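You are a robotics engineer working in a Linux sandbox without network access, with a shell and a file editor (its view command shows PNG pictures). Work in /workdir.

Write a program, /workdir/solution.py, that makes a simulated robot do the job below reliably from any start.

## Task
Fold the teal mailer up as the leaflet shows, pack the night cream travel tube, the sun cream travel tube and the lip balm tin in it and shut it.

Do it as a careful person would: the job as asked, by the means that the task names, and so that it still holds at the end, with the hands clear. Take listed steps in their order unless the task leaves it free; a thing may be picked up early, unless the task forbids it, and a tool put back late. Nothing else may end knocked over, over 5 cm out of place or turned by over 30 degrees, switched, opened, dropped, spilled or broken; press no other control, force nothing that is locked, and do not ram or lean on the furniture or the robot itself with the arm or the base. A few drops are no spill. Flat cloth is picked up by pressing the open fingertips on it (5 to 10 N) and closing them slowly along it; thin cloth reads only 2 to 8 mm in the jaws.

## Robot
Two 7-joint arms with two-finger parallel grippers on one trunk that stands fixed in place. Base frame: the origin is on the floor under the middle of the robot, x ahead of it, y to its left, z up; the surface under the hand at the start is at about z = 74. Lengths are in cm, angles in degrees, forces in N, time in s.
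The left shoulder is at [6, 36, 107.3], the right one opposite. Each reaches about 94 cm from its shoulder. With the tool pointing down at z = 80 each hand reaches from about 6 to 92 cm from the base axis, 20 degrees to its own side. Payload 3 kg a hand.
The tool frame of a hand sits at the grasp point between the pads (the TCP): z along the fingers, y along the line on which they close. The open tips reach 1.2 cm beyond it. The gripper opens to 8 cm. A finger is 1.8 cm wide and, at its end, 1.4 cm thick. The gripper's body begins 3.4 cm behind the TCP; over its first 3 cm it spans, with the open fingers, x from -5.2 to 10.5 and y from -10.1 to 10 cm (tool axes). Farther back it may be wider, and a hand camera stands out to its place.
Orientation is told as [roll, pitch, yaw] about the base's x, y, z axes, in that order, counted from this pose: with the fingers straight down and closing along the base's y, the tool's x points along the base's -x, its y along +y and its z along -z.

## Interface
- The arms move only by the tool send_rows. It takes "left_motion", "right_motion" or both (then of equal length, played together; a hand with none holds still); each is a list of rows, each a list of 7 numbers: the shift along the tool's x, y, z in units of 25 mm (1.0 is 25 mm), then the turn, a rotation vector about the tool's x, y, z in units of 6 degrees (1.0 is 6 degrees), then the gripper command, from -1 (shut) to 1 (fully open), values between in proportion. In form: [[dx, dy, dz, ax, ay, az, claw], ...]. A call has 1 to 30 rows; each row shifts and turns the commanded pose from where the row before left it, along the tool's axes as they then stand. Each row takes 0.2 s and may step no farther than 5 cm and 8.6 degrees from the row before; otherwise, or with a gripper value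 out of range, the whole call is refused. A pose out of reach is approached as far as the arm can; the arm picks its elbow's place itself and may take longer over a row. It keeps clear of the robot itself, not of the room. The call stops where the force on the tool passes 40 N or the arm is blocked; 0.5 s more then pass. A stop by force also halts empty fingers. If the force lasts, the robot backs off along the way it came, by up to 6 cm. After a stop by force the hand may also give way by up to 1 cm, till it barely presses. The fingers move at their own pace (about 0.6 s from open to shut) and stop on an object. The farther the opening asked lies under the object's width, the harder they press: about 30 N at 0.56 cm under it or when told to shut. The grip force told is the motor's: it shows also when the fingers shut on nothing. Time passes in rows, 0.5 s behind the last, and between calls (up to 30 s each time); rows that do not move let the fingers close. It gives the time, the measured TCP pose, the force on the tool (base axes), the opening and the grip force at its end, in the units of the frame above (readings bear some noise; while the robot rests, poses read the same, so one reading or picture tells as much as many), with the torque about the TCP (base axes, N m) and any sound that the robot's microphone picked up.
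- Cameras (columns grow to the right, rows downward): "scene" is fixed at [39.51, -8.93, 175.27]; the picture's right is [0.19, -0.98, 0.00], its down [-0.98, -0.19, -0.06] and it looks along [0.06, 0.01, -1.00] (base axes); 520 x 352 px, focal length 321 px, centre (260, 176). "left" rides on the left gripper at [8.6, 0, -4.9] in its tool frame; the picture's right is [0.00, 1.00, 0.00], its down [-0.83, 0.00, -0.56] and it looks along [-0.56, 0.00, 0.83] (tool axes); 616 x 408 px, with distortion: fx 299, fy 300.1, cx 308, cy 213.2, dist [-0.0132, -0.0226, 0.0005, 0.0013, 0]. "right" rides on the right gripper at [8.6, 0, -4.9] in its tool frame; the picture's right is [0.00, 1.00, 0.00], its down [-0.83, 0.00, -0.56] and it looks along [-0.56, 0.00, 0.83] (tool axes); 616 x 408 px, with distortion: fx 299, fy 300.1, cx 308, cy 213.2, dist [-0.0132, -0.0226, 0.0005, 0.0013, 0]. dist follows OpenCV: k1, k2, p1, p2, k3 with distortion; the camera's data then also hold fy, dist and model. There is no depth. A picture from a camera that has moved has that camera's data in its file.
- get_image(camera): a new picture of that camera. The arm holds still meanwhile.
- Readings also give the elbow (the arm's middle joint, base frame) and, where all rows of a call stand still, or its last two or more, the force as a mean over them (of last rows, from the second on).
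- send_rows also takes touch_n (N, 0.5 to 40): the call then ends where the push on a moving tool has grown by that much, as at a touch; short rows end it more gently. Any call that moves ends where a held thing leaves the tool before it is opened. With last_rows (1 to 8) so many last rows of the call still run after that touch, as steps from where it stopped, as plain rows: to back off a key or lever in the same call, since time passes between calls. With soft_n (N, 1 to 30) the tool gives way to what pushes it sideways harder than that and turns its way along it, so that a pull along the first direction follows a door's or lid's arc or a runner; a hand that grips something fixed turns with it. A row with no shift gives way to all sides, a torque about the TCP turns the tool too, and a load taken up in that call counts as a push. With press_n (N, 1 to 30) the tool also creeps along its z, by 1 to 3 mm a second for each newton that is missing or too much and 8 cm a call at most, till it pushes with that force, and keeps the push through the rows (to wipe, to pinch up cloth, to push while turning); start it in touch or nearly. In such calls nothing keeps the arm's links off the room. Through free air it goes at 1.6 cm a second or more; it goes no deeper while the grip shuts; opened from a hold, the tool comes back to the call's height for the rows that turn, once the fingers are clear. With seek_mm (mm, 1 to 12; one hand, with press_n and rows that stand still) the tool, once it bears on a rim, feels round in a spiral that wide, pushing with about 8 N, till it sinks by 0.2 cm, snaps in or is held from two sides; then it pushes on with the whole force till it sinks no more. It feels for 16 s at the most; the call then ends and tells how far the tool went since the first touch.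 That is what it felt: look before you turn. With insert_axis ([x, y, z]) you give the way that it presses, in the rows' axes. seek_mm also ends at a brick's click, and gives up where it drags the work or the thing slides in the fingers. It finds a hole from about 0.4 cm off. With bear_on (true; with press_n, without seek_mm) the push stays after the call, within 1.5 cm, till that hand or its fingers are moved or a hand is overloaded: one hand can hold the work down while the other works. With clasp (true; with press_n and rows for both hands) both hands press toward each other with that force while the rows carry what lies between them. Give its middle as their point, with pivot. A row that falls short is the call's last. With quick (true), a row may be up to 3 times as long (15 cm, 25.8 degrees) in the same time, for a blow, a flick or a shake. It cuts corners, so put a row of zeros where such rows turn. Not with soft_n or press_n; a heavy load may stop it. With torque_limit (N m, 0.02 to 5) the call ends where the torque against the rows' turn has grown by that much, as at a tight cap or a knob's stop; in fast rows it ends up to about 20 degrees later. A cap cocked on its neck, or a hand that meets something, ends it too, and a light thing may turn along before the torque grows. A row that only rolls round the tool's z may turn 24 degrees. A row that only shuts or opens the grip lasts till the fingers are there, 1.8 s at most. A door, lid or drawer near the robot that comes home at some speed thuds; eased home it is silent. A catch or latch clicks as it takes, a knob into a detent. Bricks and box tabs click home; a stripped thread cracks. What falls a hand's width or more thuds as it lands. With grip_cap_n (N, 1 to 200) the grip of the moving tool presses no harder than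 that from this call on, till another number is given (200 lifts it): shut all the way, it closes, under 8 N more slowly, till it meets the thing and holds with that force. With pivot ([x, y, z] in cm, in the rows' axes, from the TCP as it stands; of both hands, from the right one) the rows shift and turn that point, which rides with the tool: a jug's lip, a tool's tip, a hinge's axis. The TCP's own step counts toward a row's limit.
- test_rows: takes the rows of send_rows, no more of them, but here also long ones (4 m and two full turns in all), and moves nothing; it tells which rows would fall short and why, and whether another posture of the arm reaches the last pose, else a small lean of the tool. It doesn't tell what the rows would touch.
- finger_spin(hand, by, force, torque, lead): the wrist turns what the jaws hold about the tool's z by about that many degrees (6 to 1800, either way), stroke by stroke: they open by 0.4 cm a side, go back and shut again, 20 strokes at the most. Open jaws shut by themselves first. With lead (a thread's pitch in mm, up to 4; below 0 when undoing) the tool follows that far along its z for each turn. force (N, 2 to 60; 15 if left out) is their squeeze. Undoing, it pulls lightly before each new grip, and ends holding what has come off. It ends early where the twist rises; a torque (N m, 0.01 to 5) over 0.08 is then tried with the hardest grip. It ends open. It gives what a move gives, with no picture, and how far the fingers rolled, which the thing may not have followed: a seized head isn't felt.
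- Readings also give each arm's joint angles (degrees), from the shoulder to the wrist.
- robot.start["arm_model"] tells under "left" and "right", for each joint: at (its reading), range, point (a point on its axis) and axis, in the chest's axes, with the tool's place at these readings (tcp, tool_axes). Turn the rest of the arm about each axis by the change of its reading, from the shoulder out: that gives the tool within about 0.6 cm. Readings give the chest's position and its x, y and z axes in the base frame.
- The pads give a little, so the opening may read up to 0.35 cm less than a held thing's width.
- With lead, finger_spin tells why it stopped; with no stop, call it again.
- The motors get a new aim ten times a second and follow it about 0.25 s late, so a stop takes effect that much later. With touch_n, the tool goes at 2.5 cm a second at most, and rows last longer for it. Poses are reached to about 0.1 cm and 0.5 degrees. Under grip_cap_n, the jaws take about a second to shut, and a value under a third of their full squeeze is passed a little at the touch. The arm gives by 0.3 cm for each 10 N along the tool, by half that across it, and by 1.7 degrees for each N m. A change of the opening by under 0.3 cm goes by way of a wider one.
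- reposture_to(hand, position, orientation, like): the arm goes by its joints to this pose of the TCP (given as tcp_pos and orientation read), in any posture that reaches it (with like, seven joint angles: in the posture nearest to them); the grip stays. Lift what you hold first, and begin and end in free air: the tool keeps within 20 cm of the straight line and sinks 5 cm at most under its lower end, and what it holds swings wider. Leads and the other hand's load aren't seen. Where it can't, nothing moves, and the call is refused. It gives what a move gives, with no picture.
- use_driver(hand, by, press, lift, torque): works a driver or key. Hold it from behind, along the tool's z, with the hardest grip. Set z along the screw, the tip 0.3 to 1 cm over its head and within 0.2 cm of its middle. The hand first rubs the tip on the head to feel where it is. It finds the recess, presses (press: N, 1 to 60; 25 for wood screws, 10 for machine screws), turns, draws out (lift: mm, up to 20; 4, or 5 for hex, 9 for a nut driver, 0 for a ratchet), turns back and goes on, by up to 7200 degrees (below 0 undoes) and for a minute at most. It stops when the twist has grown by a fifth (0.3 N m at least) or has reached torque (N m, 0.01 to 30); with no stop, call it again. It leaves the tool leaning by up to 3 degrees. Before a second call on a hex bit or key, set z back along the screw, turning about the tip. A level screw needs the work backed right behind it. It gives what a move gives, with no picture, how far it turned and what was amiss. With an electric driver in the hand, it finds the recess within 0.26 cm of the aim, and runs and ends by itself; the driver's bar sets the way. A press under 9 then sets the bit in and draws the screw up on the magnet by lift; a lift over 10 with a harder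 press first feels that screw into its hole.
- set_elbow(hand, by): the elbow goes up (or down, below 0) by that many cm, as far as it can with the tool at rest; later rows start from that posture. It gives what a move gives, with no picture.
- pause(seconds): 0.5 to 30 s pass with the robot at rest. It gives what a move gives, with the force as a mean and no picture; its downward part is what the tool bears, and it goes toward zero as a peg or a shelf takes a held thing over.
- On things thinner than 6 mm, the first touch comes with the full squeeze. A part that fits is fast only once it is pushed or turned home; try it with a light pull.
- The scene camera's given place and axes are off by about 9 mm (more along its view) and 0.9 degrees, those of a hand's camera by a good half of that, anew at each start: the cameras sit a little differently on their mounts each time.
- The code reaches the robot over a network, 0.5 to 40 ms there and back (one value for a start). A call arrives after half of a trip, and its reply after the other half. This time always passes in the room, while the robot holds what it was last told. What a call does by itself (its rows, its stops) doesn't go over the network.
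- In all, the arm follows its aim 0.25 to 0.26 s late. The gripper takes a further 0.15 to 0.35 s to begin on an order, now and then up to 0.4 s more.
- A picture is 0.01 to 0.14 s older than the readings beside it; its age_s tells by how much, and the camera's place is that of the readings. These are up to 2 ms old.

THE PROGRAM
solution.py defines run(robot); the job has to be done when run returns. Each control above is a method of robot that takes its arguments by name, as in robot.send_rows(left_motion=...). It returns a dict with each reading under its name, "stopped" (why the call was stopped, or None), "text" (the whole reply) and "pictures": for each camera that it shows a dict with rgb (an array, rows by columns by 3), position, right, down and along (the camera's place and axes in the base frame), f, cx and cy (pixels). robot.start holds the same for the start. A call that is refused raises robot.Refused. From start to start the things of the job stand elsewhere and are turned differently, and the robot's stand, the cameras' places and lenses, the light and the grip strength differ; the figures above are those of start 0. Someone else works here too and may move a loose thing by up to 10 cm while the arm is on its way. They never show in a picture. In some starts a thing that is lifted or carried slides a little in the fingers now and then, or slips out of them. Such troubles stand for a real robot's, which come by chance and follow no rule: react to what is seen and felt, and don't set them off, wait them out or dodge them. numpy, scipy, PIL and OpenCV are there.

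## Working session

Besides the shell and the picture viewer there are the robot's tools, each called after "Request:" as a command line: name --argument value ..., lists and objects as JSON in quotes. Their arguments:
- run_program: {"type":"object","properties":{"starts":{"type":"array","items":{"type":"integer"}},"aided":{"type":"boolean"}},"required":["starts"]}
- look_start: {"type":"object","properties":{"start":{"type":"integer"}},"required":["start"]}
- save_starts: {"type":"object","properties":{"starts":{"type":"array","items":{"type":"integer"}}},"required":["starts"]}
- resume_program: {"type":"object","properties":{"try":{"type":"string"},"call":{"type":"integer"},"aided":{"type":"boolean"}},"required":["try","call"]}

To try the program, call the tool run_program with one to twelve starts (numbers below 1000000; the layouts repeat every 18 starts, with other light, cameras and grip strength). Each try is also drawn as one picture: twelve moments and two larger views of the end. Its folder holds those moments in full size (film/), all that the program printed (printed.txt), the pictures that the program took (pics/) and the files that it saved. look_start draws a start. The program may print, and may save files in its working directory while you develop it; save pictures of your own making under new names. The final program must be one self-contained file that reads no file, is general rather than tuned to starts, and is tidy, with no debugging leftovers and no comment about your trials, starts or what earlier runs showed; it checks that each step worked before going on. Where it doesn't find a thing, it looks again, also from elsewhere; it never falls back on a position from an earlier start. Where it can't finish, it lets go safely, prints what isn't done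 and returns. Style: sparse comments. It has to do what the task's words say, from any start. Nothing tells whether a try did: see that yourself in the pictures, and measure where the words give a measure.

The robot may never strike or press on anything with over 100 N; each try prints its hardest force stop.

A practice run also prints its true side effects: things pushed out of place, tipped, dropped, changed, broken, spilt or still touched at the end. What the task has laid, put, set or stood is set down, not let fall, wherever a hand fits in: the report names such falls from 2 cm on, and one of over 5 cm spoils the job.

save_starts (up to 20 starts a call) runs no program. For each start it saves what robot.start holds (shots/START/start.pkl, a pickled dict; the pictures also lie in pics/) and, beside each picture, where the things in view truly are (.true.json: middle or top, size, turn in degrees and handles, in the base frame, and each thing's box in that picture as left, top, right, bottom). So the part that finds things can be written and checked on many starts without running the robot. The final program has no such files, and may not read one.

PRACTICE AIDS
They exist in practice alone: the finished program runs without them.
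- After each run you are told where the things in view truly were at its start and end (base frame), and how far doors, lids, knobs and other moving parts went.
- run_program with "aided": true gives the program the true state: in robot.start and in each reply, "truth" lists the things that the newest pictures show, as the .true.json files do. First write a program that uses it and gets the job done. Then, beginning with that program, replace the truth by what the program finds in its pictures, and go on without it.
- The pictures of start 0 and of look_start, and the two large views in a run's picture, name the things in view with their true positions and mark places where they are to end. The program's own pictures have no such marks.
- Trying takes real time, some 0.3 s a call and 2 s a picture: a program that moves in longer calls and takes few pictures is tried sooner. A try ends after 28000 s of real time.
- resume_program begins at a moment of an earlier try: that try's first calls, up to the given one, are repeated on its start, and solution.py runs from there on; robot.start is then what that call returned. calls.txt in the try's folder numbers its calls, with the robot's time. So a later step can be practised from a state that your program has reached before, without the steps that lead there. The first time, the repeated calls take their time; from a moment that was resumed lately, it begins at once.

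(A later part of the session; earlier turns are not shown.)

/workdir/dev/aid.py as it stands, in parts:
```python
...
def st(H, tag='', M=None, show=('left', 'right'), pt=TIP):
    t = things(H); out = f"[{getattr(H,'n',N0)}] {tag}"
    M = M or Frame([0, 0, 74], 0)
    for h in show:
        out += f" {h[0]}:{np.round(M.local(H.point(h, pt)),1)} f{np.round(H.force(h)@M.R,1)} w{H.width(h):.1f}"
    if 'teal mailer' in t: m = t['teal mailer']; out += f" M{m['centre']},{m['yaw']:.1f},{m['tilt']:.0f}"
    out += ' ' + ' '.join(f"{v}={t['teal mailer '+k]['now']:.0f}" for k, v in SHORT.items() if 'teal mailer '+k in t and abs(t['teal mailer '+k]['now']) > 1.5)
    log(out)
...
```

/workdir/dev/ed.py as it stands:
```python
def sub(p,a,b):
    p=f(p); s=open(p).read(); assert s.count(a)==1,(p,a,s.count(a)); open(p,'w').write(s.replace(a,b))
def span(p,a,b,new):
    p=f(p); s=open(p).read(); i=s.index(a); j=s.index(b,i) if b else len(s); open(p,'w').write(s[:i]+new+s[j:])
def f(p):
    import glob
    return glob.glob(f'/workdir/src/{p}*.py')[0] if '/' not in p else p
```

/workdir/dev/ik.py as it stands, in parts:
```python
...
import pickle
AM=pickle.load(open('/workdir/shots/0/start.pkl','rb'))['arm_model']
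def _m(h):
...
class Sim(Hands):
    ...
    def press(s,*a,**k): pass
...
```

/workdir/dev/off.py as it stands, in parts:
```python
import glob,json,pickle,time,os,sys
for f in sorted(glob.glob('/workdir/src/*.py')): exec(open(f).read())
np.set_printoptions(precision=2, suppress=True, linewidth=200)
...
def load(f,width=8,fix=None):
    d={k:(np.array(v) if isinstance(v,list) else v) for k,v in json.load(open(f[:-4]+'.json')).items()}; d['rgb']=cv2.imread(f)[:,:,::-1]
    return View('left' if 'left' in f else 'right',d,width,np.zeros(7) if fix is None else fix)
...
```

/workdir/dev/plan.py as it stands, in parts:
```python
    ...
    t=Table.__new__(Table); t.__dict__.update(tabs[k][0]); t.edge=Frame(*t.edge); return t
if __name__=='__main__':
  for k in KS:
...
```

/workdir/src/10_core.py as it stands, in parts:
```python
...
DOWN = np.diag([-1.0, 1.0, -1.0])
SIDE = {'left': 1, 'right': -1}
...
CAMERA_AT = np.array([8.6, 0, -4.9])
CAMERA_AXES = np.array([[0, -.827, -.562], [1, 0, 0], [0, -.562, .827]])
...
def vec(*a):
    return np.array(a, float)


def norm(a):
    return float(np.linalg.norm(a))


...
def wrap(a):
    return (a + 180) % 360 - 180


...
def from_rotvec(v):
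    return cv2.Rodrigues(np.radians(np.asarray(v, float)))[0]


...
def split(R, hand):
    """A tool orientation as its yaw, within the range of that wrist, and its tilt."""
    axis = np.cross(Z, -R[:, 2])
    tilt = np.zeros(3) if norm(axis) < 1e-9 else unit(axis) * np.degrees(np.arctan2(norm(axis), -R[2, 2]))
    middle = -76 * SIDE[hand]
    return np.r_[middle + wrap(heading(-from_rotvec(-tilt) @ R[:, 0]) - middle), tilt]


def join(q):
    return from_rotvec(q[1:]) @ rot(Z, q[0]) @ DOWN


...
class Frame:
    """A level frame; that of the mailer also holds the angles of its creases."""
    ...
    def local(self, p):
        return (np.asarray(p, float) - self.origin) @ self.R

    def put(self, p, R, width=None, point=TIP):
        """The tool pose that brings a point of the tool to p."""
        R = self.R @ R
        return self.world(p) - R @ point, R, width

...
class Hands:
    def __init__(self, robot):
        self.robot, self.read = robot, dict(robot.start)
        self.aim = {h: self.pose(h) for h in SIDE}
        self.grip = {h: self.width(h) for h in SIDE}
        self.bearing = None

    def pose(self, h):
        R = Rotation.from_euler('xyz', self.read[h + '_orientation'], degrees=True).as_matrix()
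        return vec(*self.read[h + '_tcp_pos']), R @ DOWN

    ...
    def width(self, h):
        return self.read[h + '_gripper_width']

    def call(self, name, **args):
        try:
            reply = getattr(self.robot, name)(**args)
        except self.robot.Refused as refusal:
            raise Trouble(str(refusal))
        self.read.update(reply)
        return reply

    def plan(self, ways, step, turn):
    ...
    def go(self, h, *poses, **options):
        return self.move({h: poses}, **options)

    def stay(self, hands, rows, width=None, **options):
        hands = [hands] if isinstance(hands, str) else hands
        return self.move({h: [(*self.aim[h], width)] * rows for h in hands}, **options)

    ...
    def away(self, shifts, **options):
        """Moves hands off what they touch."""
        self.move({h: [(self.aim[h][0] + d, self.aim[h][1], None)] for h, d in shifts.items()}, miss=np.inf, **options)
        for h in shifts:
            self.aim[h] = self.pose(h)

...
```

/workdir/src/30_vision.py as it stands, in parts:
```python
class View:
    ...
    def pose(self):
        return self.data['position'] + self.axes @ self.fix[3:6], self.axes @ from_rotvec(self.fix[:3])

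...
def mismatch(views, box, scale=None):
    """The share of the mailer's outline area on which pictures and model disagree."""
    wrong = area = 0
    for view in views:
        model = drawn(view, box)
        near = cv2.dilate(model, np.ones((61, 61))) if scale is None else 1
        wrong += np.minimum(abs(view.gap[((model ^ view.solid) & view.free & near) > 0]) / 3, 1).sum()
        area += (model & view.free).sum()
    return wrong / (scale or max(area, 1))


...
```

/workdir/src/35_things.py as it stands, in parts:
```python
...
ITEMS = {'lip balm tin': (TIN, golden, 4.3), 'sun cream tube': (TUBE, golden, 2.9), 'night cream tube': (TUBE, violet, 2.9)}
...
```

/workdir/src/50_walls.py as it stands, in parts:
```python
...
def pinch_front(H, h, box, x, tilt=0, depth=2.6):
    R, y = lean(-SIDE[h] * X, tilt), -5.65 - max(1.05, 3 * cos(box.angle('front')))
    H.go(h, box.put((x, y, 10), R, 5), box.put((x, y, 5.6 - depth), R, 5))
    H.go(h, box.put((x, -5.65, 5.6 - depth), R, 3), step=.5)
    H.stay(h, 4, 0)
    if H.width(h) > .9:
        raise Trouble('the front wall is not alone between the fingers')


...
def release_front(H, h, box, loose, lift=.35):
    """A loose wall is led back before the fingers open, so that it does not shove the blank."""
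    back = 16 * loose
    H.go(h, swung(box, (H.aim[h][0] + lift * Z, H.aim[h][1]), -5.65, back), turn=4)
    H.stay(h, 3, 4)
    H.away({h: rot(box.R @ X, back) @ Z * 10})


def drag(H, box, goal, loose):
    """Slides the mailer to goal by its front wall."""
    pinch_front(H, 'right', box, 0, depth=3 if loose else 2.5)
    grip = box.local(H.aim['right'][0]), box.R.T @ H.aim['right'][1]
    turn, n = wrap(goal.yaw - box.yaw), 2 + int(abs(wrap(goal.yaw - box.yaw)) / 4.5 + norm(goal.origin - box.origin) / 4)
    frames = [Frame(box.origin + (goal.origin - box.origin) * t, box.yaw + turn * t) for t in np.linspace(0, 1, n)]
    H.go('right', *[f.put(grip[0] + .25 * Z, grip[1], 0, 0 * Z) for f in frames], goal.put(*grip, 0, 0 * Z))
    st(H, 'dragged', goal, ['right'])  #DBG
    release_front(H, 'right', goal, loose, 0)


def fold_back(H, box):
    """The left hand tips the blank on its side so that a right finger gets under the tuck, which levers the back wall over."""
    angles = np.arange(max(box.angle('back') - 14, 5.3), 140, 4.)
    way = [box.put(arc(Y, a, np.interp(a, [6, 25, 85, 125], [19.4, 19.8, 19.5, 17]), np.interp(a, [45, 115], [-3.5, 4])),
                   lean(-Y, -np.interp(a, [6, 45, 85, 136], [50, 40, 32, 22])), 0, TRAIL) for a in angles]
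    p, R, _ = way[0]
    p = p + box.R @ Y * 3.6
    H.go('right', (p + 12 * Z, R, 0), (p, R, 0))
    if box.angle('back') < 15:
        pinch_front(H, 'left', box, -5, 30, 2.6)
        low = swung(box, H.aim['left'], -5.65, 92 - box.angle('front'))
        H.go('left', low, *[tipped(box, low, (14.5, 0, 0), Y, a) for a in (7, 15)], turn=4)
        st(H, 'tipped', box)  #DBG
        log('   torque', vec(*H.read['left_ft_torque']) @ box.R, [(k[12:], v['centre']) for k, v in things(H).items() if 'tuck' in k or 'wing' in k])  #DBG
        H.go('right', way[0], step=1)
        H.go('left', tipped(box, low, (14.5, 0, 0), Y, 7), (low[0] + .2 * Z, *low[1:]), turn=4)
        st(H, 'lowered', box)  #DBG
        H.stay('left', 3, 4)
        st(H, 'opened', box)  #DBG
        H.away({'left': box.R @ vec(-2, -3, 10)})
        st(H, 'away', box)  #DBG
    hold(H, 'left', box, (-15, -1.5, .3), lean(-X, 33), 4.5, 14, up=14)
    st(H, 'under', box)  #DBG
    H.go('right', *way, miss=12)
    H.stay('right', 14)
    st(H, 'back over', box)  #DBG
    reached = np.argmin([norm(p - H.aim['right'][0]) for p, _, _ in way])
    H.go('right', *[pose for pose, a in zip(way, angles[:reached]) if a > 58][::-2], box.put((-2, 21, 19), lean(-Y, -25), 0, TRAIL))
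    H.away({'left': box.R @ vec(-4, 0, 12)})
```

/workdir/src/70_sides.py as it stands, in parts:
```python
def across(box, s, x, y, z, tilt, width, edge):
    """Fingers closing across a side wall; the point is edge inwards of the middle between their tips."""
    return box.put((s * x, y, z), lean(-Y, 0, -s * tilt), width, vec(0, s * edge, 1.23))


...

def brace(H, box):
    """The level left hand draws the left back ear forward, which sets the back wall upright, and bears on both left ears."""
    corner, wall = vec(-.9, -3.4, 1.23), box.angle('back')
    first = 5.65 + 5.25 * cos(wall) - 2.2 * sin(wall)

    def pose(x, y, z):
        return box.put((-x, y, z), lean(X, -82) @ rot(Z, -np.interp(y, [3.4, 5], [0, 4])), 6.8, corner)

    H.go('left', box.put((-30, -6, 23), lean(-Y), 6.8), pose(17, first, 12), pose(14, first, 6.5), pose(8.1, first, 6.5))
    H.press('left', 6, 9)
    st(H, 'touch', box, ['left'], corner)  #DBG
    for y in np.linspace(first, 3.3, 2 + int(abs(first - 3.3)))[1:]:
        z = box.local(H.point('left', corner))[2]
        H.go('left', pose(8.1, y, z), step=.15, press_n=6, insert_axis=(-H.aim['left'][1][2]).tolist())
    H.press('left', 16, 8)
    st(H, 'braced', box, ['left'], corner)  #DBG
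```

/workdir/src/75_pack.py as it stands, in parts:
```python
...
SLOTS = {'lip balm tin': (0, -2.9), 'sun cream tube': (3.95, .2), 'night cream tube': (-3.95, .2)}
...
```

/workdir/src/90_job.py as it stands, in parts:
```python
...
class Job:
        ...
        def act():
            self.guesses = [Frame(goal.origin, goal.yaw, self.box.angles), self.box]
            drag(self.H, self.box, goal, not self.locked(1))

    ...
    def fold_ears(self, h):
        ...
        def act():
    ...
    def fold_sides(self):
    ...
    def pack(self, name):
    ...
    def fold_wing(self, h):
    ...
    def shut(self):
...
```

```bash
cd /workdir
python3 - <<'E'
exec(open('dev/ed.py').read())
span('50','def drag(','def fold_back','''def drag(H, box, goal, loose):
    """Slides the mailer to goal by its front wall."""
    pinch_front(H, 'left', box, 0, depth=3 if loose else 2.5)
    grip = box.local(H.aim['left'][0]), box.R.T @ H.aim['left'][1]
    turn, n = wrap(goal.yaw - box.yaw), 2 + int(abs(wrap(goal.yaw - box.yaw)) / 4.5 + norm(goal.origin - box.origin) / 4)
    frames = [Frame(box.origin + (goal.origin - box.origin) * t, box.yaw + turn * t) for t in np.linspace(0, 1, n)]
    H.go('left', *[f.put(grip[0] + .25 * Z, grip[1], 0, 0 * Z) for f in frames], goal.put(*grip, 0, 0 * Z))
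    st(H, 'dragged', goal, ['left'])  #DBG
    release_front(H, 'left', goal, loose, 0)


''')
sub('50',"H.go(h, box.put((x, y, 10), R, 5), box.put((x, y, 5.6 - depth), R, 5))","H.go(h, box.put((x - 4 * SIDE[h], y - 1, 17), R, 5), box.put((x, y, 10), R, 5), box.put((x, y, 5.6 - depth), R, 5))")
E
dev/b
```

```text
(no output)
```

Request:
resume_program --try "057_start0" --call 79 --aided true

```text
start 0: the program ran to its end; ended at 473 s after 139 calls; force stops 0; side effects: none; picture: runs/060_start0/film.png
truly, at the start (base frame, cm): teal mailer middle [52.9, 2.0, 74.1], turned -128.0 degrees; night cream travel tube middle [56.4, 23.9, 74.8], turned -63.0 degrees; teal mailer inside top [53.2, 1.7, 74.3], turned -128.0 degrees; sun cream travel tube middle [41.7, -33.9, 74.8], turned -112.0 degrees; lip balm tin middle [53.5, -37.7, 74.9], turned 155.0 degrees; teal mailer right lid wing middle [59.7, -16.4, 74.1], turned to 0.0 degrees (shut 90.0, open 0.0); teal mailer tuck flap middle [72.1, -13.3, 74.1], turned to -0.0 degrees (shut 90.0, open 0.0); teal mailer right back ear middle [52.3, -12.2, 74.1], turned to 0.0 degrees (shut 90.0, open 0.0); teal mailer left wall top middle [62.3, 13.9, 74.1], turned to 0.0 degrees (shut 90.0, open 0.0); teal mailer left outer wall middle [60.4, 11.4, 74.1], turned to -0.0 degrees (shut 90.0, open 0.0); teal mailer left inner wall middle [64.2, 16.2, 74.1], turned to 0.0 degrees (shut 90.0, open 0.0); teal mailer left front ear middle [53.5, 16.1, 74.1], turned to -0.0 degrees (shut 90.0, open 0.0); teal mailer lid middle [65.9, -8.4, 74.1], turned to -0.0 degrees (shut 90.0, open 0.0); teal mailer left back ear middle [66.5, 5.8, 74.1], turned to 0.0 degrees (shut 90.0, open 0.0);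 teal mailer front wall middle [46.3, 7.2, 74.1], turned to 0.0 degrees (shut 90.0, open 0.0); teal mailer right inner wall middle [41.6, -12.3, 74.1], turned to 0.0 degrees (shut 90.0, open 0.0)
truly, at the end (base frame, cm): teal mailer middle [53.9, 0.1, 74.1], turned -91.0 degrees; night cream travel tube middle [55.8, 37.1, 74.8], turned -88.0 degrees; teal mailer inside top [54.3, 0.1, 74.3], turned -91.0 degrees; sun cream travel tube middle [45.7, -45.9, 74.8], turned -88.0 degrees; lip balm tin middle [53.5, -37.7, 74.9], turned 155.0 degrees; teal mailer right lid wing middle [63.2, -10.2, 84.6], turned to -1.4 degrees (shut 90.0, open 0.0); teal mailer left lid wing middle [63.5, 10.2, 84.6], turned to -1.2 degrees (shut 90.0, open 0.0); teal mailer right inner wall middle [53.8, -10.3, 80.2], turned to 65.2 degrees (shut 90.0, open 0.0); teal mailer right wall top middle [53.7, -12.7, 78.8], turned to 39.3 degrees (shut 90.0, open 0.0); teal mailer left inner wall middle [54.2, 18.3, 74.3], turned to 0.2 degrees (shut 90.0, open 0.0); teal mailer right front ear middle [49.3, -9.4, 77.5], turned to 76.1 degrees (shut 90.0, open 0.0); teal mailer left front ear middle [49.6, 9.7, 77.5], turned to 78.3 degrees (shut 90.0, open 0.0); teal mailer right outer wall middle [53.8, -11.0, 76.3], turned to 50.6 degrees (shut 90.0, open 0.0); teal mailer left wall top middle [54.1, 15.3, 74.2], turned to 0.3 degrees (shut 90.0, open 0.0); teal mailer right back ear middle [58.0, -9.1, 77.4], turned to 86.4 degrees (shut 90.0, open 0.0); teal mailer tuck flap middle [66.0, -0.1, 91.9], turned to 0.6 degrees (shut 90.0, open 0.0)
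truly, parts that move: teal mailer right lid wing turns from 90 (shut) to 0 (open) degrees: 0 at the start, -2.2 to 0.2 on the way, -1.4 at the end; teal mailer tuck flap turns from 90 (shut) to 0 (open) degrees: -0 at the start, -0 to 1.7 on the way, 0.6 at the end; teal mailer right back ear turns from 90 (shut) to 0 (open) degrees: 0 at the start, 0 to 91.2 on the way, 86.4 at the end; teal mailer left wall top turns from 90 (shut) to 0 (open) degrees: 0 at the start, 0 to 0.4 on the way, 0.3 at the end; teal mailer left outer wall turns from 90 (shut) to 0 (open) degrees: -0 at the start, -0.2 to 1 on the way, 0.6 at the end; teal mailer left inner wall turns from 90 (shut) to 0 (open) degrees: 0 at the start, 0 to 0.3 on the way, 0.2 at the end; teal mailer left front ear turns from 90 (shut) to 0 (open) degrees: -0 at the start, -0.1 to 154.7 on the way, 78.3 at the end; teal mailer lid turns from 90 (shut) to 0 (open) degrees: -0 at the start, -1.5 to 7 on the way, -0.8 at the end
```

```bash
cd /workdir; dev/L 060 0 . 220 | tail -n +9
```

```text
[93] under l:[-14.2 -1.5 0.8] f[3.2 -2.2 12.] w4.5 r:[-3.5 25.6 1.2] f[-0.3 0.1 -0.8] w0.0 M[44.2, 2.5, 74.2],-155.0,0 F=66 B=5 L=4
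[96] back over l:[-14.2 -1.5 0.8] f[2.4 -0.6 11.1] w4.5 r:[4. -5.8 11.4] f[-1.6 -0.4 1.3] w0.0 M[44.2, 2.5, 74.2],-155.0,0 F=66 L=7
[101] look [44.2 2.6] -155.1 fit0.96 mis0.005 err[0. 0.1] -0.1 B=70/70 F=69/66 L=3/1
== the left ears t=202
== moving the mailer t=202
[105] dragged l:[0.1 -5.8 2.9] f[-1.6 -0.3 6.2] w0.3 M[53.9, -0.2, 74.1],-90.0,0 F=90 B=65
[112] look [54. 0.] -89.8 fit0.99 mis0.003 err[-0. 0.1] 0.2 B=64/nan F=67/nan L=1/nan
[116] hold r:[5.5 -5.6 3.] f[0.2 -3. 10.7] w0.3 M[54.0, -0.2, 74.1],-90.0,0 F=90 B=64
[119] back ear l:[-8.7 2.3 9.] f[-0.7 -0.6 -0.3] w2.6 M[54.1, -0.3, 74.1],-90.0,0 F=90 B=59 lbe=85
[121] front ear l:[-11.8 -2.5 9.8] f[0.3 0.6 0.2] w0.0 M[54.1, -0.3, 74.1],-90.0,0 F=90 B=59 lfe=78 lbe=85
[128] look [53.9 -0.2] -89.5 fit0.97 mis0.005 err[-0. 0.1] 0.5 lbe=75/85 lfe=76/78 F=67/nan B=59/nan
== the right ears t=269
[132] hold l:[-5.4 -5.6 3.1] f[0.2 -0.2 10.5] w0.3 M[53.9, -0.1, 74.2],-90.0,0 F=90 B=60 lfe=78 lbe=84
[135] back ear r:[8.9 2.4 9.3] f[0.3 0.6 0.2] w2.6 M[53.9, -0.1, 74.2],-90.0,0 F=90 B=57 lfe=78 lbe=84 rbe=86
[137] front ear r:[11.9 -2.5 9.9] f[-0.3 0.1 -0.1] w0.0 M[53.9, -0.1, 74.1],-90.0,0 F=90 lfe=78 rfe=76 lbe=84 rbe=86
[144] look [53.7 0.] -89.5 fit0.96 mis0.011 err[-0.1 0.1] 0.5 rbe=75/86 rfe=76/76 F=68/nan B=58/nan
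== the right side wall t=313
== loosening the right side t=313
[148] hold l:[-5. -5.7 3.1] f[0.4 -2.1 9.2] w0.3 M[53.7, 0.0, 74.2],-90.0,0 F=90 B=59 lfe=78 rfe=76 lbe=84 rbe=86
[150] tipped l:[-5. -3.1 7.8] f[-0.4 -0.2 0.4] w0.3 r:[26.1 -3.2 28.6] f[-0.1 0.1 0.4] w8.0 M[54.5, 0.0, 76.7],-89.0,26 F=90 B=60 lfe=78 rfe=76 lbe=84 rbe=86
[153] caught l:[-5. -5.5 3.1] f[-1.3 -2.6 13.3] w0.3 r:[21.2 -3.3 1.2] f[1.3 -0.8 -1.] w0.0 M[53.9, 0.1, 74.1],-89.0,0 F=90 B=60 lfe=78 rfe=76 lbe=84 ro=10 rt=6 ri=5
[154] lifted l:[-5. -5.5 3.1] f[0.8 1.1 9.4] w0.3 r:[8.8 -1.5 9.9] f[1.9 -1.7 1.] w0.0 M[54.1, 0.1, 74.2],-89.0,0 F=89 lfe=78 rfe=90 lbe=84 rbe=91 ro=90 rt=11 ri=9
[162] look [53.7 0.2] -89.5 fit0.96 mis0.006 err[-0. 0.2] 0.5 ro=43/41 F=68/nan B=60/nan
[166] hold r:[-0. -5.7 3.1] f[1.3 -0.6 9.2] w0.3 M[53.6, 0.0, 74.1],-90.0,0 F=90 B=61 lfe=78 rfe=85 lbe=84 rbe=86 ro=37
[169] touch l:[-8. 6.6 5.4] f[0.2 0.5 5.6] w6.8 M[53.7, 0.0, 74.1],-90.0,0 F=89 B=60 lfe=78 rfe=84 lbe=85 ro=37
[174] braced l:[-8.2 3.4 5.1] f[-2. 1.7 16.] w6.8 M[53.7, 0.0, 74.1],-90.0,0 F=89 B=92 lfe=75 rfe=84 lbe=81 rbe=88
[179] raised l:[-8. 0. 6.] f[-0.7 2.5 16.] w6.8 r:[10.7 -1.6 10.3] f[1.2 0.2 0.3] w0.0 M[53.6, 0.0, 74.2],-90.0,0 lfe=76 rfe=89 lbe=82 rbe=89 ro=85 rt=6 ri=6 rw=-2
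[180] rolled l:[-8. 0. 6.] f[-1.1 3. 15.9] w6.8 r:[7.8 -1.5 2.] f[-1.3 0. 0.6] w4.0 M[53.6, 0.0, 74.1],-90.0,0 F=90 lfe=76 rfe=89 lbe=82 rbe=90 ro=89 rt=73 ri=71
[182] pinched l:[-8. 0. 6.] f[-1.7 1.7 16.2] w6.8 r:[9. -1.6 1.9] f[-2.6 -0.7 1.4] w0.9 M[53.6, 0.1, 74.1],-90.0,0 F=90 lfe=79 rfe=90 lbe=85 rbe=90 ro=90 rt=68 ri=112 lw=-2
[184] seated l:[-8. -0. 6.] f[-1.3 1.5 14.6] w6.8 r:[9. -1.5 1.3] f[-0.2 -3.8 12.2] w2.0 M[53.6, 0.1, 74.1],-90.0,0 F=90 lfe=79 rfe=90 lbe=85 rbe=90 ro=89 rt=72 ri=100 lw=-2
[191] look [53.6 0.2] -90.2 fit0.94 mis0.006 err[-0. 0.1] -0.2 F=68/nan B=69/nan rbe=91/86 rfe=79/76 ro=47/50 rt=108/38 ri=62/61 lbe=92/84 lfe=80/78
== the right side wall t=411
[195] hold r:[-0. -5.5 3.4] f[3.2 -1.5 10.5] w0.3 M[53.8, 0.2, 74.1],-90.0,0 F=89 B=67 lfe=78 rfe=85 lbe=84 rbe=86 ro=47 rt=38 ri=61
[198] touch l:[-8.1 5.5 5.7] f[-0.2 -0. 6.8] w6.8 M[53.9, 0.2, 74.1],-91.0,0 F=89 B=66 lfe=78 rfe=85 lbe=85 ri=61
[202] braced l:[-8.1 3.4 5.2] f[-2.3 -1.2 17.9] w6.8 M[53.9, 0.2, 74.1],-91.0,0 F=89 B=88 lfe=78 rfe=85 lbe=85 ri=61
[207] rolled l:[-7.9 -0. 6.] f[-1.4 -0.2 18.] w6.8 r:[7.8 -1.5 1.8] f[-0.3 -0.3 0.3] w4.0 M[53.9, 0.1, 74.1],-91.0,0 F=89 lfe=79 rfe=89 lbe=86 rbe=89 ro=86 rt=56 ri=91
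[209] pinched l:[-7.9 0. 6.] f[-0.8 0.4 17.7] w6.8 r:[9. -1.5 1.7] f[-0.2 1.5 -0.1] w0.9 M[53.9, 0.2, 74.2],-91.0,0 F=89 lfe=81 rfe=90 lbe=87 rbe=90 ro=90 rt=65 ri=114
[211] seated l:[-7.9 -0. 6.1] f[0.5 -0.4 16.7] w6.8 r:[8.9 -1.5 1.3] f[-0.7 -1.7 13.2] w2.0 M[53.9, 0.1, 74.1],-91.0,0 F=88 lfe=81 rfe=89 lbe=87 rbe=89 ro=89 rt=74 ri=98
[218] look [53.9 0.3] -90.7 fit0.97 mis0.005 err[0. 0.2] 0.3 F=68/nan B=69/nan rbe=92/86 rfe=80/76 ro=49/51 rt=44/39 ri=62/65 lbe=94/nan lfe=81/78
GIVE UP the right side wall did not succeed
```

```bash
cd /workdir; cat runs/043_start1/log.txt | cut -c1-260 | tail -40; grep -n "def roll_side" -A28 runs/043_start1/solution.py; grep -n "^def run" -A30 runs/043_start1/solution.py
```

```text
[180] low l:[-8.4  0.1  6.1] f[ 0.1 -0.4 15.6] w6.8 r:[ 7.7 -1.6  1.7] f[-1.1  0.8  0.1] w4.0 M[53.6, 0.0, 74.1],-91.0,0 F=89 B=88 lfe=78 rfe=90 lbe=74 ro=90 rt=99 ri=44
[181] shift l:[-8.4  0.1  6.1] f[-0.1 -0.6 16.1] w6.8 r:[ 8.2 -1.5  1.4] f[-2.3  0.4 -0.7] w4.0 M[53.6, 0.0, 74.1],-91.0,0 F=89 B=88 lfe=78 rfe=90 lbe=74 ro=90 rt=99 ri=51
[183] close l:[-8.4  0.2  6.1] f[ 0.2 -0.1 15.7] w6.8 r:[ 9.1 -1.4  1.7] f[ 2.6 -1.9  5.2] w0.9 M[53.7, -0.1, 74.1],-91.0,0 F=88 B=88 lfe=77 rfe=90 lbe=72 ro=90 rt=72 ri=108
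[185] open l:[-8.4  0.2  6.1] f[-0.   0.4 15. ] w6.8 r:[ 9.1 -1.4  1.8] f[0.8 0.  1.2] w2.2 M[53.7, -0.1, 74.2],-91.0,0 F=88 lfe=77 rfe=90 lbe=72 rbe=90 ro=90 rt=76 ri=102
  (186) heard: click, click
[186] pressed l:[-8.4  0.2  6.1] f[ 1.  -0.4 15.4] w6.8 r:[ 9.  -1.4  1.2] f[ 0.2 -5.  10.3] w2.2 M[53.7, -0.1, 74.1],-91.0,0 F=88 lfe=77 rfe=90 lbe=72 rbe=90 ro=90 rt=84 ri=95
[187] close l:[-8.4  0.2  6.1] f[ 1.1  0.2 14.8] w6.8 r:[ 9.1 -1.4  1.2] f[ 2.9 -3.1  9.8] w0.9 M[53.7, -0.1, 74.1],-91.0,0 F=88 lfe=76 rfe=90 lbe=72 rbe=90 ro=90 rt=86 ri=94
[189] off l:[-8.4  0.2  6.1] f[ 0.1  0.3 14.6] w6.8 r:[ 9.2 -1.4  8.8] f[ 0.1  0.  -0.2] w4.0 M[53.7, -0.1, 74.2],-91.0,0 lfe=76 rfe=90 lbe=72 rbe=90 ro=90 rt=86 ri=93
[192] off l:[-16.5   0.1  13.2] f[ 0.6 -0.1 -0.4] w6.8 r:[ 9.1 -1.4  8.8] f[-0.2 -0.  -0.1] w4.0 M[53.7, -0.1, 74.1],-91.0,0 F=88 rfe=90 lbe=71 rbe=90 ro=90 rt=86 ri=93
[194] look M[53.7, -0.1, 74.1],-91.0,0 lfe=75 rfe=90 lbe=71 rbe=90 ro=90 rt=86 ri=93
471:def run(robot):
472-    H = Hands(robot); box=Frame([53.6,0,74],-91); H.call('get_image',camera='left')
473-    s,h,o=1,'right','left'
474-    H.aim[o]=H.pose(o)
475-    H.go(h,across(box,s,9.8,-1.5,1.9,0,4,-2),step=.5); st(H,'low',box)
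476-    H.go(h,across(box,s,9.2,-1.5,1.7,0,4,-1),step=.5); st(H,'shift',box)
477-    H.go(h,across(box,s,9.0,-1.5,1.7,0,0,0),step=.5); H.stay(h,4,0); st(H,'close',box)
478-    H.call('get_image',camera=o)
479-    H.stay(h,3,2.2); st(H,'open',box)
480-    H.press(h,10); st(H,'pressed',box)
481-    H.stay(h,4,0); st(H,'close',box)
482-    H.stay(h,3,4); H.away({h:8*Z}); st(H,'off',box); H.call('get_image',camera=o)
483-    H.away({o:1.5*Z}); H.away({o:box.R@vec(-8,0,6)}); st(H,'off',box); look(H)
```

```bash
cd /workdir; cat runs/044_start1/log.txt | cut -c1-260 | head -24; grep -n "def roll_side" -A28 runs/044_start1/solution.py; cat runs/060_start0/log.txt | grep -E "^\[(17[0-9]|18[0-9])|\((17|18)" 
```

```text
[196] look M[53.7, -0.1, 74.1],-91.0,0 F=88 B=88 lfe=75 lbe=71 ro=90 rt=86 ri=93
[200] hold l:[-26.   -4.1  28.7] f[0.5 0.  0.1] w6.8 r:[ 5.1 -5.6  3. ] f[-0.1 -2.8  9.5] w0.3 M[53.8, -0.1, 74.2],-91.0,0 F=90 B=88 lfe=75 lbe=71 ro=90 rt=86 ri=93
[206] raised l:[-10.9  -1.3  10.2] f[-0.8 -0.3  0.5] w0.0 r:[ 4.9 -5.5  3. ] f[1.3 2.1 4.6] w0.3 M[54.0, 0.1, 74.2],-92.0,0 F=88 B=84 lfe=89 lbe=88 lo=82 li=6 ro=90 rt=86 ri=93
[209] pinched l:[-9.1 -1.4  1.9] f[-1.1  0.6  3.6] w0.9 r:[ 5.1 -5.5  2.9] f[5.6 1.2 7.6] w0.3 M[54.0, 0.0, 74.1],-91.0,0 F=89 B=84 lfe=90 lbe=90 lo=90 li=106 ro=90 rt=86 ri=93
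  (211) heard: click, click
[211] seated l:[-9.1 -1.3  1.2] f[ 0.3 -4.6 11. ] w2.0 r:[ 4.9 -5.5  2.9] f[2.3 0.6 7.7] w0.3 M[53.9, 0.1, 74.1],-92.0,0 F=89 B=84 lfe=90 lbe=90 lo=90 li=96 ro=90 rt=86 ri=93
[218] look M[53.8, 0.2, 74.1],-91.0,0 lfe=90 lbe=89 lo=90 lt=83 li=96 ro=90 rt=86 ri=93
{'name': 'lip balm tin', 'centre': [67.9, -42.0, 74.9], 'size': [4.4, 4.4, 1.8], 'yaw': -20.0, 'tilt': 0, 'foot_top_z': [74.0, 75.8]}
[222] in r:[ 0.  -2.4  1.6] f[ 0.4 -0.6 -0.4] w4.3 M[53.8, 0.2, 74.1],-91.0,0 F=89 B=84 lfe=90 lbe=89 lo=90 lt=83 li=96 ro=90 rt=86 ri=93
[227] look M[53.8, 0.2, 74.1],-91.0,0 lfe=90 lbe=89 lo=90 lt=83 li=96 ro=90 rt=86 ri=93
{'name': 'sun cream travel tube', 'centre': [51.9, -41.9, 74.8], 'size': [3.8, 2.5, 10.0], 'yaw': -128.0, 'tilt': 98, 'foot_top_z': [72.9, 76.7]}
[231] in r:[3.7 0.4 1.6] f[-0.4 -0.7  0.1] w3.0 M[53.8, 0.2, 74.1],-91.0,0 F=89 B=84 lbe=89 lo=90 lt=83 li=96 ro=90 rt=86 ri=93
[236] look M[53.8, 0.2, 74.1],-91.0,0 lfe=90 rfe=90 lbe=89 lo=90 lt=83 li=96 ro=90 rt=86 ri=93
{'name': 'night cream travel tube', 'centre': [54.1, 43.3, 74.8], 'size': [3.8, 2.5, 10.0], 'yaw': -71.0, 'tilt': 98, 'foot_top_z': [72.9, 76.7]}
[240] in l:[-3.7  0.3  1.4] f[ 0.5  0.2 -0.5] w3.0 M[53.8, 0.2, 74.1],-91.0,0 F=89 B=84 lfe=90 lbe=89 lo=90 lt=83 li=96 ro=90 ri=93
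[245] look M[53.8, 0.2, 74.1],-91.0,0 lfe=90 rfe=90 lbe=89 lo=90 lt=83 li=96 ro=90 rt=86 ri=93
439:def roll_side(H, h, box, s):
440-    H.go(h, *roll_way(box, s), step=1)
441-    H.go(h, across(box, s, 9, -1.5, 1.7, 0, 0, 0), step=.5)
442-    H.stay(h, 4, 0)
443-    st(H, 'pinched', box)  #DBG
444-    H.stay(h, 3, 2)
445-    H.press(h, 12)
446-    st(H, 'seated', box)  #DBG
447-    H.stay(h, 2, 4)
448-    H.away({h: 9 * Z})
449-# ---- development aids
450-np.set_printoptions(precision=2, suppress=True, linewidth=200)
451-N0 = 0
452-LOG = open('log.txt', 'w')
453-def log(*a): print(*a, file=LOG, flush=True)
454-SHORT = {'front wall':'F','back wall':'B','lid':'L','tuck flap':'T','left front ear':'lfe','right front ear':'rfe','left back ear':'lbe','right back ear':'rbe',
455- 'left outer wall':'lo','left wall top':'lt','left inner wall':'li','right outer wall':'ro','right wall top':'rt','right inner wall':'ri','left lid wing':'lw','right lid wing':'rw'}
456-def things(H):
457-    t = H.read.get('truth') or []
458-    if isinstance(t, dict): t = t.get('things', t)
459-    return {x['name']: x for x in t}
460-def true_box(H):
461-    m = things(H)['teal mailer']; return Frame([*m['centre'][:2], 74.0], m['yaw'])
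462-def st(H, tag='', M=None, show=('left', 'right'), pt=TIP):
463-    t = things(H); out = f"[{getattr(H,'n',N0)}] {tag}"
464-    M = M or Frame([0, 0, 74], 0)
465-    for h in show:
466-        out += f" {h[0]}:{np.round(M.local(H.point(h, pt)),1)} f{np.round(H.force(h)@M.R,1)} w{H.width(h):.1f}"
467-    if 'teal mailer' in t: m = t['teal mailer']; out += f" M{m['centre']},{m['yaw']:.1f},{m['tilt']:.0f}"
[174] braced l:[-8.2  3.4  5.1] f[-2.   1.7 16. ] w6.8 M[53.7, 0.0, 74.1],-90.0,0 F=89 B=92 lfe=75 rfe=84 lbe=81 rbe=88
[179] raised l:[-8.  0.  6.] f[-0.7  2.5 16. ] w6.8 r:[10.7 -1.6 10.3] f[1.2 0.2 0.3] w0.0 M[53.6, 0.0, 74.2],-90.0,0 lfe=76 rfe=89 lbe=82 rbe=89 ro=85 rt=6 ri=6 rw=-2
[180] rolled l:[-8.  0.  6.] f[-1.1  3.  15.9] w6.8 r:[ 7.8 -1.5  2. ] f[-1.3  0.   0.6] w4.0 M[53.6, 0.0, 74.1],-90.0,0 F=90 lfe=76 rfe=89 lbe=82 rbe=90 ro=89 rt=73 ri=71
[182] pinched l:[-8.  0.  6.] f[-1.7  1.7 16.2] w6.8 r:[ 9.  -1.6  1.9] f[-2.6 -0.7  1.4] w0.9 M[53.6, 0.1, 74.1],-90.0,0 F=90 lfe=79 rfe=90 lbe=85 rbe=90 ro=90 rt=68 ri=112 lw=-2
[184] seated l:[-8. -0.  6.] f[-1.3  1.5 14.6] w6.8 r:[ 9.  -1.5  1.3] f[-0.2 -3.8 12.2] w2.0 M[53.6, 0.1, 74.1],-90.0,0 F=90 lfe=79 rfe=90 lbe=85 rbe=90 ro=89 rt=72 ri=100 lw=-2
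```

```bash
cd /workdir; python3 - <<'E'
exec(open('dev/ed.py').read())
sub('10',"        self.bearing = None\n","        self.bearing, self.clicks = None, 0\n")
sub('10',"        self.read.update(reply)\n","        self.read.update(reply)\n        self.clicks += reply['text'].count('click')\n")
span('70',"    H.go(h, across(box, s, 9, -1.5, 1.7, 0, 0, 0), step=.5)","def brace",'''    H.go(h, across(box, s, 9, -1.5, 1.7, 0, 0, 0), step=.5)
    before = H.clicks
    for width, force in ((1.3, 12), (1.3, 18), (1.8, 18)):
        H.stay(h, 4, 0)
        st(H, 'pinched', box)  #DBG
        H.stay(h, 3, width)
        H.press(h, force)
        st(H, 'seated', box)  #DBG
        if H.clicks > before + 1:
            break
    H.stay(h, 2, 4)
    H.away({h: 9 * Z})


''')
E
cat > dev/mock.py <<'E'
import sys,pickle,re,copy,os
os.makedirs('/tmp/mock',exist_ok=True); os.chdir('/tmp/mock')
import glob
src=''.join(open(f).read() for f in sorted(glob.glob('/workdir/src/*.py')))
src='\n'.join(l for l in src.split('\n') if not l.rstrip().endswith('#DBG'))
exec(src)
class Mock:
    class Refused(Exception): pass
    def __init__(s):
        s.start=pickle.load(open('/workdir/shots/0/start.pkl','rb')); s.r=dict(s.start); s.t=0; s.hold=None
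        s.P={h:(vec(*s.r[h+'_tcp_pos']),DOWN.copy()) for h in SIDE}
    def out(s):
        for h,(p,R) in s.P.items():
            s.r[h+'_tcp_pos']=p.tolist(); s.r[h+'_orientation']=Rotation.from_matrix(R@DOWN).as_euler('xyz',degrees=True).tolist()
        s.r['stopped']=None; s.r['text']=''; s.r['time_s']=s.t; return dict(s.r)
    def send_rows(s,left_motion=None,right_motion=None,**o):
        for h,m in (('left',left_motion),('right',right_motion)):
            for r in m or []:
                assert norm(r[:3])*2.5<=5.001 and norm(r[3:6])*6<=8.6,(r)
                p,R=s.P[h]; s.P[h]=p+R@np.array(r[:3])*2.5,R@from_rotvec(np.array(r[3:6])*6)
                s.r[h+'_gripper_width']=max((r[6]+1)*4,s.hold or 0)
        s.t+=.5+.2*len(left_motion or right_motion); return s.out()
    def reposture_to(s,hand,position,orientation,like):
        s.P[hand]=vec(*position),Rotation.from_euler('xyz',orientation,degrees=True).as_matrix()@DOWN; return s.out()
    def get_image(s,camera):
        d=dict(s.start['pictures'][camera]); p,R=s.P[camera]; d['position']=p+R@CAMERA_AT
        for k,a in zip(('right','down','along'),(R@CAMERA_AXES).T): d[k]=a
        return dict(pictures={camera:d},text='',stopped=None)
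if __name__=='__main__':
    M=Mock(); J=Job(M); J.box=J.home=Frame((54,0,74),-90,dict(front=89,back=89)); J.look=lambda:None
    J.items={n:Frame((55,y,74),180) for n,y in zip(SLOTS,(40,-40,50))}; J.find=lambda n,v=():J.items[n]
    def once(what,done,act,tries=4):
        if what=='moving the mailer': return
        done(); t=M.t; act(); print(what,round(M.t-t))
    J.until=once
    for h in SIDE: J.fold_ears(h)
    J.fold_sides()
    for n in SLOTS: M.hold=ITEMS[n][2]; J.pack(n)
    M.hold=None
    for h in SIDE: J.fold_wing(h)
    J.shut()
E
python3 dev/mock.py; grep -rn "click" runs/044_start1/log.txt; sed -n 178,184p runs/060_start0/calls.txt; head -3 runs/060_start0/calls.txt
```

```text
the left ears 37
the right ears 34
loosening the right side 24
the right side wall 104
the left side wall 43
packing the lip balm tin 31
packing the sun cream tube 23
packing the night cream tube 26
the left wing 30
the right wing 27
the lid 34
5:  (211) heard: click, click
178 385.4 s send_rows
179 388.8 s send_rows
180 392.3 s send_rows
181 393.4 s send_rows
182 394.8 s send_rows
183 396.4 s send_rows
184 398.3 s send_rows
1 2.4 s send_rows
2 2.4 s get_image
3 2.5 s get_image
```

```bash
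cd /workdir; cat > dev/t.py <<'E'
_until=Job.until
Job.until=lambda s,w,d,a,tries=2:_until(s,w,d,a,tries if 'push' in w or 'clear' in w else 2)
E
dev/b
```

```text
(no output)
```

Request:
run_program --starts '[5,3]' --aided true

```text
start 5: the program ran to its end; ended at 754 s after 379 calls; force stops 0; side effects: none; picture: runs/061_start5/film.png
truly, at the start (base frame, cm): teal mailer middle [70.4, 3.2, 74.1], turned 89.0 degrees; night cream travel tube middle [55.3, 28.0, 74.8], turned -99.0 degrees; teal mailer inside top [70.0, 3.2, 74.3], turned 89.0 degrees; sun cream travel tube middle [64.5, -24.9, 74.8], turned -94.0 degrees; lip balm tin middle [58.6, -17.8, 74.9], turned 167.0 degrees; teal mailer right lid wing middle [53.8, 13.6, 74.1], turned to 0.0 degrees (shut 90.0, open 0.0); teal mailer right back ear middle [62.3, 14.8, 74.1], turned to 0.0 degrees (shut 90.0, open 0.0); teal mailer right inner wall middle [70.6, 21.4, 74.1], turned to 0.0 degrees (shut 90.0, open 0.0); teal mailer right wall top middle [70.6, 18.4, 74.1], turned to 0.0 degrees (shut 90.0, open 0.0); teal mailer right outer wall middle [70.5, 15.3, 74.1], turned to -0.0 degrees (shut 90.0, open 0.0); teal mailer left inner wall middle [70.2, -15.0, 74.1], turned to 0.0 degrees (shut 90.0, open 0.0); teal mailer lid middle [53.8, 3.4, 74.1], turned to -0.0 degrees (shut 90.0, open 0.0); teal mailer left wall top middle [70.3, -12.0, 74.1], turned to 0.0 degrees (shut 90.0, open 0.0); teal mailer tuck flap middle [45.9, 3.5, 74.1], turned to -0.0 degrees (shut 90.0, open 0.0); teal mailer back wall middle [62.0, 3.3, 74.1], turned to -0.0 degrees (shut 90.0, open 0.0); teal mailer left back ear middle [62.0, -8.2, 74.1], turned to 0.0 degrees (shut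 90.0, open 0.0)
truly, at the end (base frame, cm): teal mailer middle [54.7, -0.1, 74.1], turned -91.0 degrees; night cream travel tube middle [54.9, 4.0, 75.1], turned -92.0 degrees; teal mailer inside top [55.1, -0.1, 74.3], turned -91.0 degrees; sun cream travel tube middle [54.8, -3.9, 75.1], turned -90.0 degrees; lip balm tin middle [51.6, 0.0, 75.2], turned 168.0 degrees; teal mailer right lid wing middle [60.8, -10.4, 85.2], turned to -0.4 degrees (shut 90.0, open 0.0); teal mailer left lid wing middle [61.1, 10.0, 85.2], turned to 0.3 degrees (shut 90.0, open 0.0); teal mailer tuck flap middle [61.3, -0.2, 93.0], turned to 1.1 degrees (shut 90.0, open 0.0); teal mailer left wall top middle [54.9, 8.9, 79.7], turned to 84.6 degrees (shut 90.0, open 0.0); teal mailer right wall top middle [54.6, -9.1, 79.7], turned to 87.2 degrees (shut 90.0, open 0.0); teal mailer lid middle [60.9, -0.2, 85.1], turned to 0.1 degrees (shut 90.0, open 0.0); teal mailer left outer wall middle [54.9, 9.3, 76.9], turned to 89.5 degrees (shut 90.0, open 0.0); teal mailer right outer wall middle [54.5, -9.5, 76.9], turned to 89.5 degrees (shut 90.0, open 0.0); teal mailer left inner wall middle [54.9, 8.5, 77.0], turned to 94.6 degrees (shut 90.0, open 0.0); teal mailer right inner wall middle [54.6, -8.7, 77.0], turned to 92.0 degrees (shut 90.0, open 0.0); teal mailer left front ear middle [51.7, 9.0, 76.8], turned to 89.5 degrees (shut 90.0, open 0.0)
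truly, parts that move: teal mailer right lid wing turns from 90 (shut) to 0 (open) degrees: 0 at the start, -0.5 to 1.2 on the way, -0.4 at the end; teal mailer right back ear turns from 90 (shut) to 0 (open) degrees: 0 at the start, 0 to 91.4 on the way, 89.5 at the end; teal mailer right inner wall turns from 90 (shut) to 0 (open) degrees: 0 at the start, 0 to 110.7 on the way, 92 at the end; teal mailer right wall top turns from 90 (shut) to 0 (open) degrees: 0 at the start, 0 to 99.4 on the way, 87.2 at the end; teal mailer right outer wall turns from 90 (shut) to 0 (open) degrees: -0 at the start, -0 to 90.5 on the way, 89.5 at the end; teal mailer left inner wall turns from 90 (shut) to 0 (open) degrees: 0 at the start, -0.5 to 109.1 on the way, 94.6 at the end; teal mailer lid turns from 90 (shut) to 0 (open) degrees: -0 at the start, -0.5 to 7.3 on the way, 0.1 at the end; teal mailer left wall top turns from 90 (shut) to 0 (open) degrees: 0 at the start, -1.2 to 99 on the way, 84.6 at the end
Stopped: the mailer does not look as it should. Not done: packing the night cream tube, shutting the lid.

start 3: the program ran to its end; ended at 611 s after 302 calls; force stops 1, the hardest at 40 N; side effects: none; picture: runs/061_start3/film.png
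truly, at the start (base frame, cm): teal mailer middle [56.0, -6.2, 74.1], turned -8.0 degrees; night cream travel tube middle [53.3, 35.4, 74.8], turned -70.0 degrees; teal mailer inside top [56.0, -5.8, 74.3], turned -8.0 degrees; sun cream travel tube middle [50.7, -24.9, 74.8], turned -126.0 degrees; lip balm tin middle [45.1, -36.6, 74.9], turned 125.0 degrees; teal mailer tuck flap middle [59.6, 18.1, 74.1], turned to -0.0 degrees (shut 90.0, open 0.0); teal mailer lid middle [58.4, 10.3, 74.1], turned to -0.0 degrees (shut 90.0, open 0.0); teal mailer left lid wing middle [48.3, 11.9, 74.1], turned to 0.0 degrees (shut 90.0, open 0.0); teal mailer right lid wing middle [68.5, 8.9, 74.1], turned to 0.0 degrees (shut 90.0, open 0.0); teal mailer left front ear middle [43.4, -12.7, 74.1], turned to -0.0 degrees (shut 90.0, open 0.0); teal mailer back wall middle [57.2, 2.2, 74.1], turned to -0.0 degrees (shut 90.0, open 0.0); teal mailer front wall middle [54.8, -14.4, 74.1], turned to 0.0 degrees (shut 90.0, open 0.0); teal mailer left back ear middle [45.8, 3.7, 74.1], turned to 0.0 degrees (shut 90.0, open 0.0); teal mailer right back ear middle [68.5, 0.3, 74.1], turned to 0.0 degrees (shut 90.0, open 0.0); teal mailer right front ear middle [66.1, -16.0, 74.1], turned to -0.0 degrees (shut 90.0, open 0.0); teal mailer left outer wall middle [44.0, -4.4, 74.1], turned to -0.0 degrees (shut 90.0, open 0.0)
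truly, at the end (base frame, cm): teal mailer middle [54.3, 0.0, 74.1], turned -90.0 degrees; night cream travel tube middle [54.5, 3.9, 75.1], turned -91.0 degrees; teal mailer inside top [54.7, 0.0, 74.3], turned -90.0 degrees; sun cream travel tube middle [54.4, -3.6, 75.1], turned -91.0 degrees; lip balm tin middle [51.2, 0.2, 75.2], turned 125.0 degrees; teal mailer right lid wing middle [59.7, -10.3, 85.3], turned to 0.3 degrees (shut 90.0, open 0.0); teal mailer left lid wing middle [59.8, 10.2, 85.3], turned to -0.5 degrees (shut 90.0, open 0.0); teal mailer tuck flap middle [59.6, -0.1, 93.0], turned to 1.1 degrees (shut 90.0, open 0.0); teal mailer left wall top middle [54.3, 9.0, 79.7], turned to 76.5 degrees (shut 90.0, open 0.0); teal mailer right wall top middle [54.2, -9.1, 79.7], turned to 86.6 degrees (shut 90.0, open 0.0); teal mailer lid middle [59.8, -0.1, 85.1], turned to -0.2 degrees (shut 90.0, open 0.0); teal mailer left outer wall middle [54.3, 9.3, 76.9], turned to 89.7 degrees (shut 90.0, open 0.0); teal mailer right outer wall middle [54.2, -9.4, 76.9], turned to 89.5 degrees (shut 90.0, open 0.0); teal mailer left inner wall middle [54.3, 8.6, 77.1], turned to 102.6 degrees (shut 90.0, open 0.0); teal mailer right inner wall middle [54.2, -8.7, 77.0], turned to 92.7 degrees (shut 90.0, open 0.0); teal mailer right front ear middle [51.0, -9.0, 76.8], turned to 89.5 degrees (shut 90.0, open 0.0)
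truly, parts that move: teal mailer tuck flap turns from 90 (shut) to 0 (open) degrees: -0 at the start, -0 to 1.6 on the way, 1.1 at the end; teal mailer lid turns from 90 (shut) to 0 (open) degrees: -0 at the start, -0.4 to 7.1 on the way, -0.2 at the end; teal mailer left lid wing turns from 90 (shut) to 0 (open) degrees: 0 at the start, -0.5 to 0.6 on the way, -0.5 at the end; teal mailer right lid wing turns from 90 (shut) to 0 (open) degrees: 0 at the start, 0 to 0.4 on the way, 0.3 at the end; teal mailer left front ear turns from 90 (shut) to 0 (open) degrees: -0 at the start, -1 to 149.2 on the way, 89.5 at the end; teal mailer back wall turns from 90 (shut) to 0 (open) degrees: -0 at the start, -0.3 to 114.6 on the way, 90.8 at the end; teal mailer front wall turns from 90 (shut) to 0 (open) degrees: 0 at the start, 0 to 134.8 on the way, 89.6 at the end; teal mailer left back ear turns from 90 (shut) to 0 (open) degrees: 0 at the start, 0 to 89.8 on the way, 89.5 at the end
Trouble with the left side wall: stopped in row 1 (left hand): the force on the tool passed its limit at 40 N (the readings are from after the stop); the commanded pose is now the measured one
Stopped: the mailer does not look as it should. Not done: packing the night cream tube, shutting the lid.
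```

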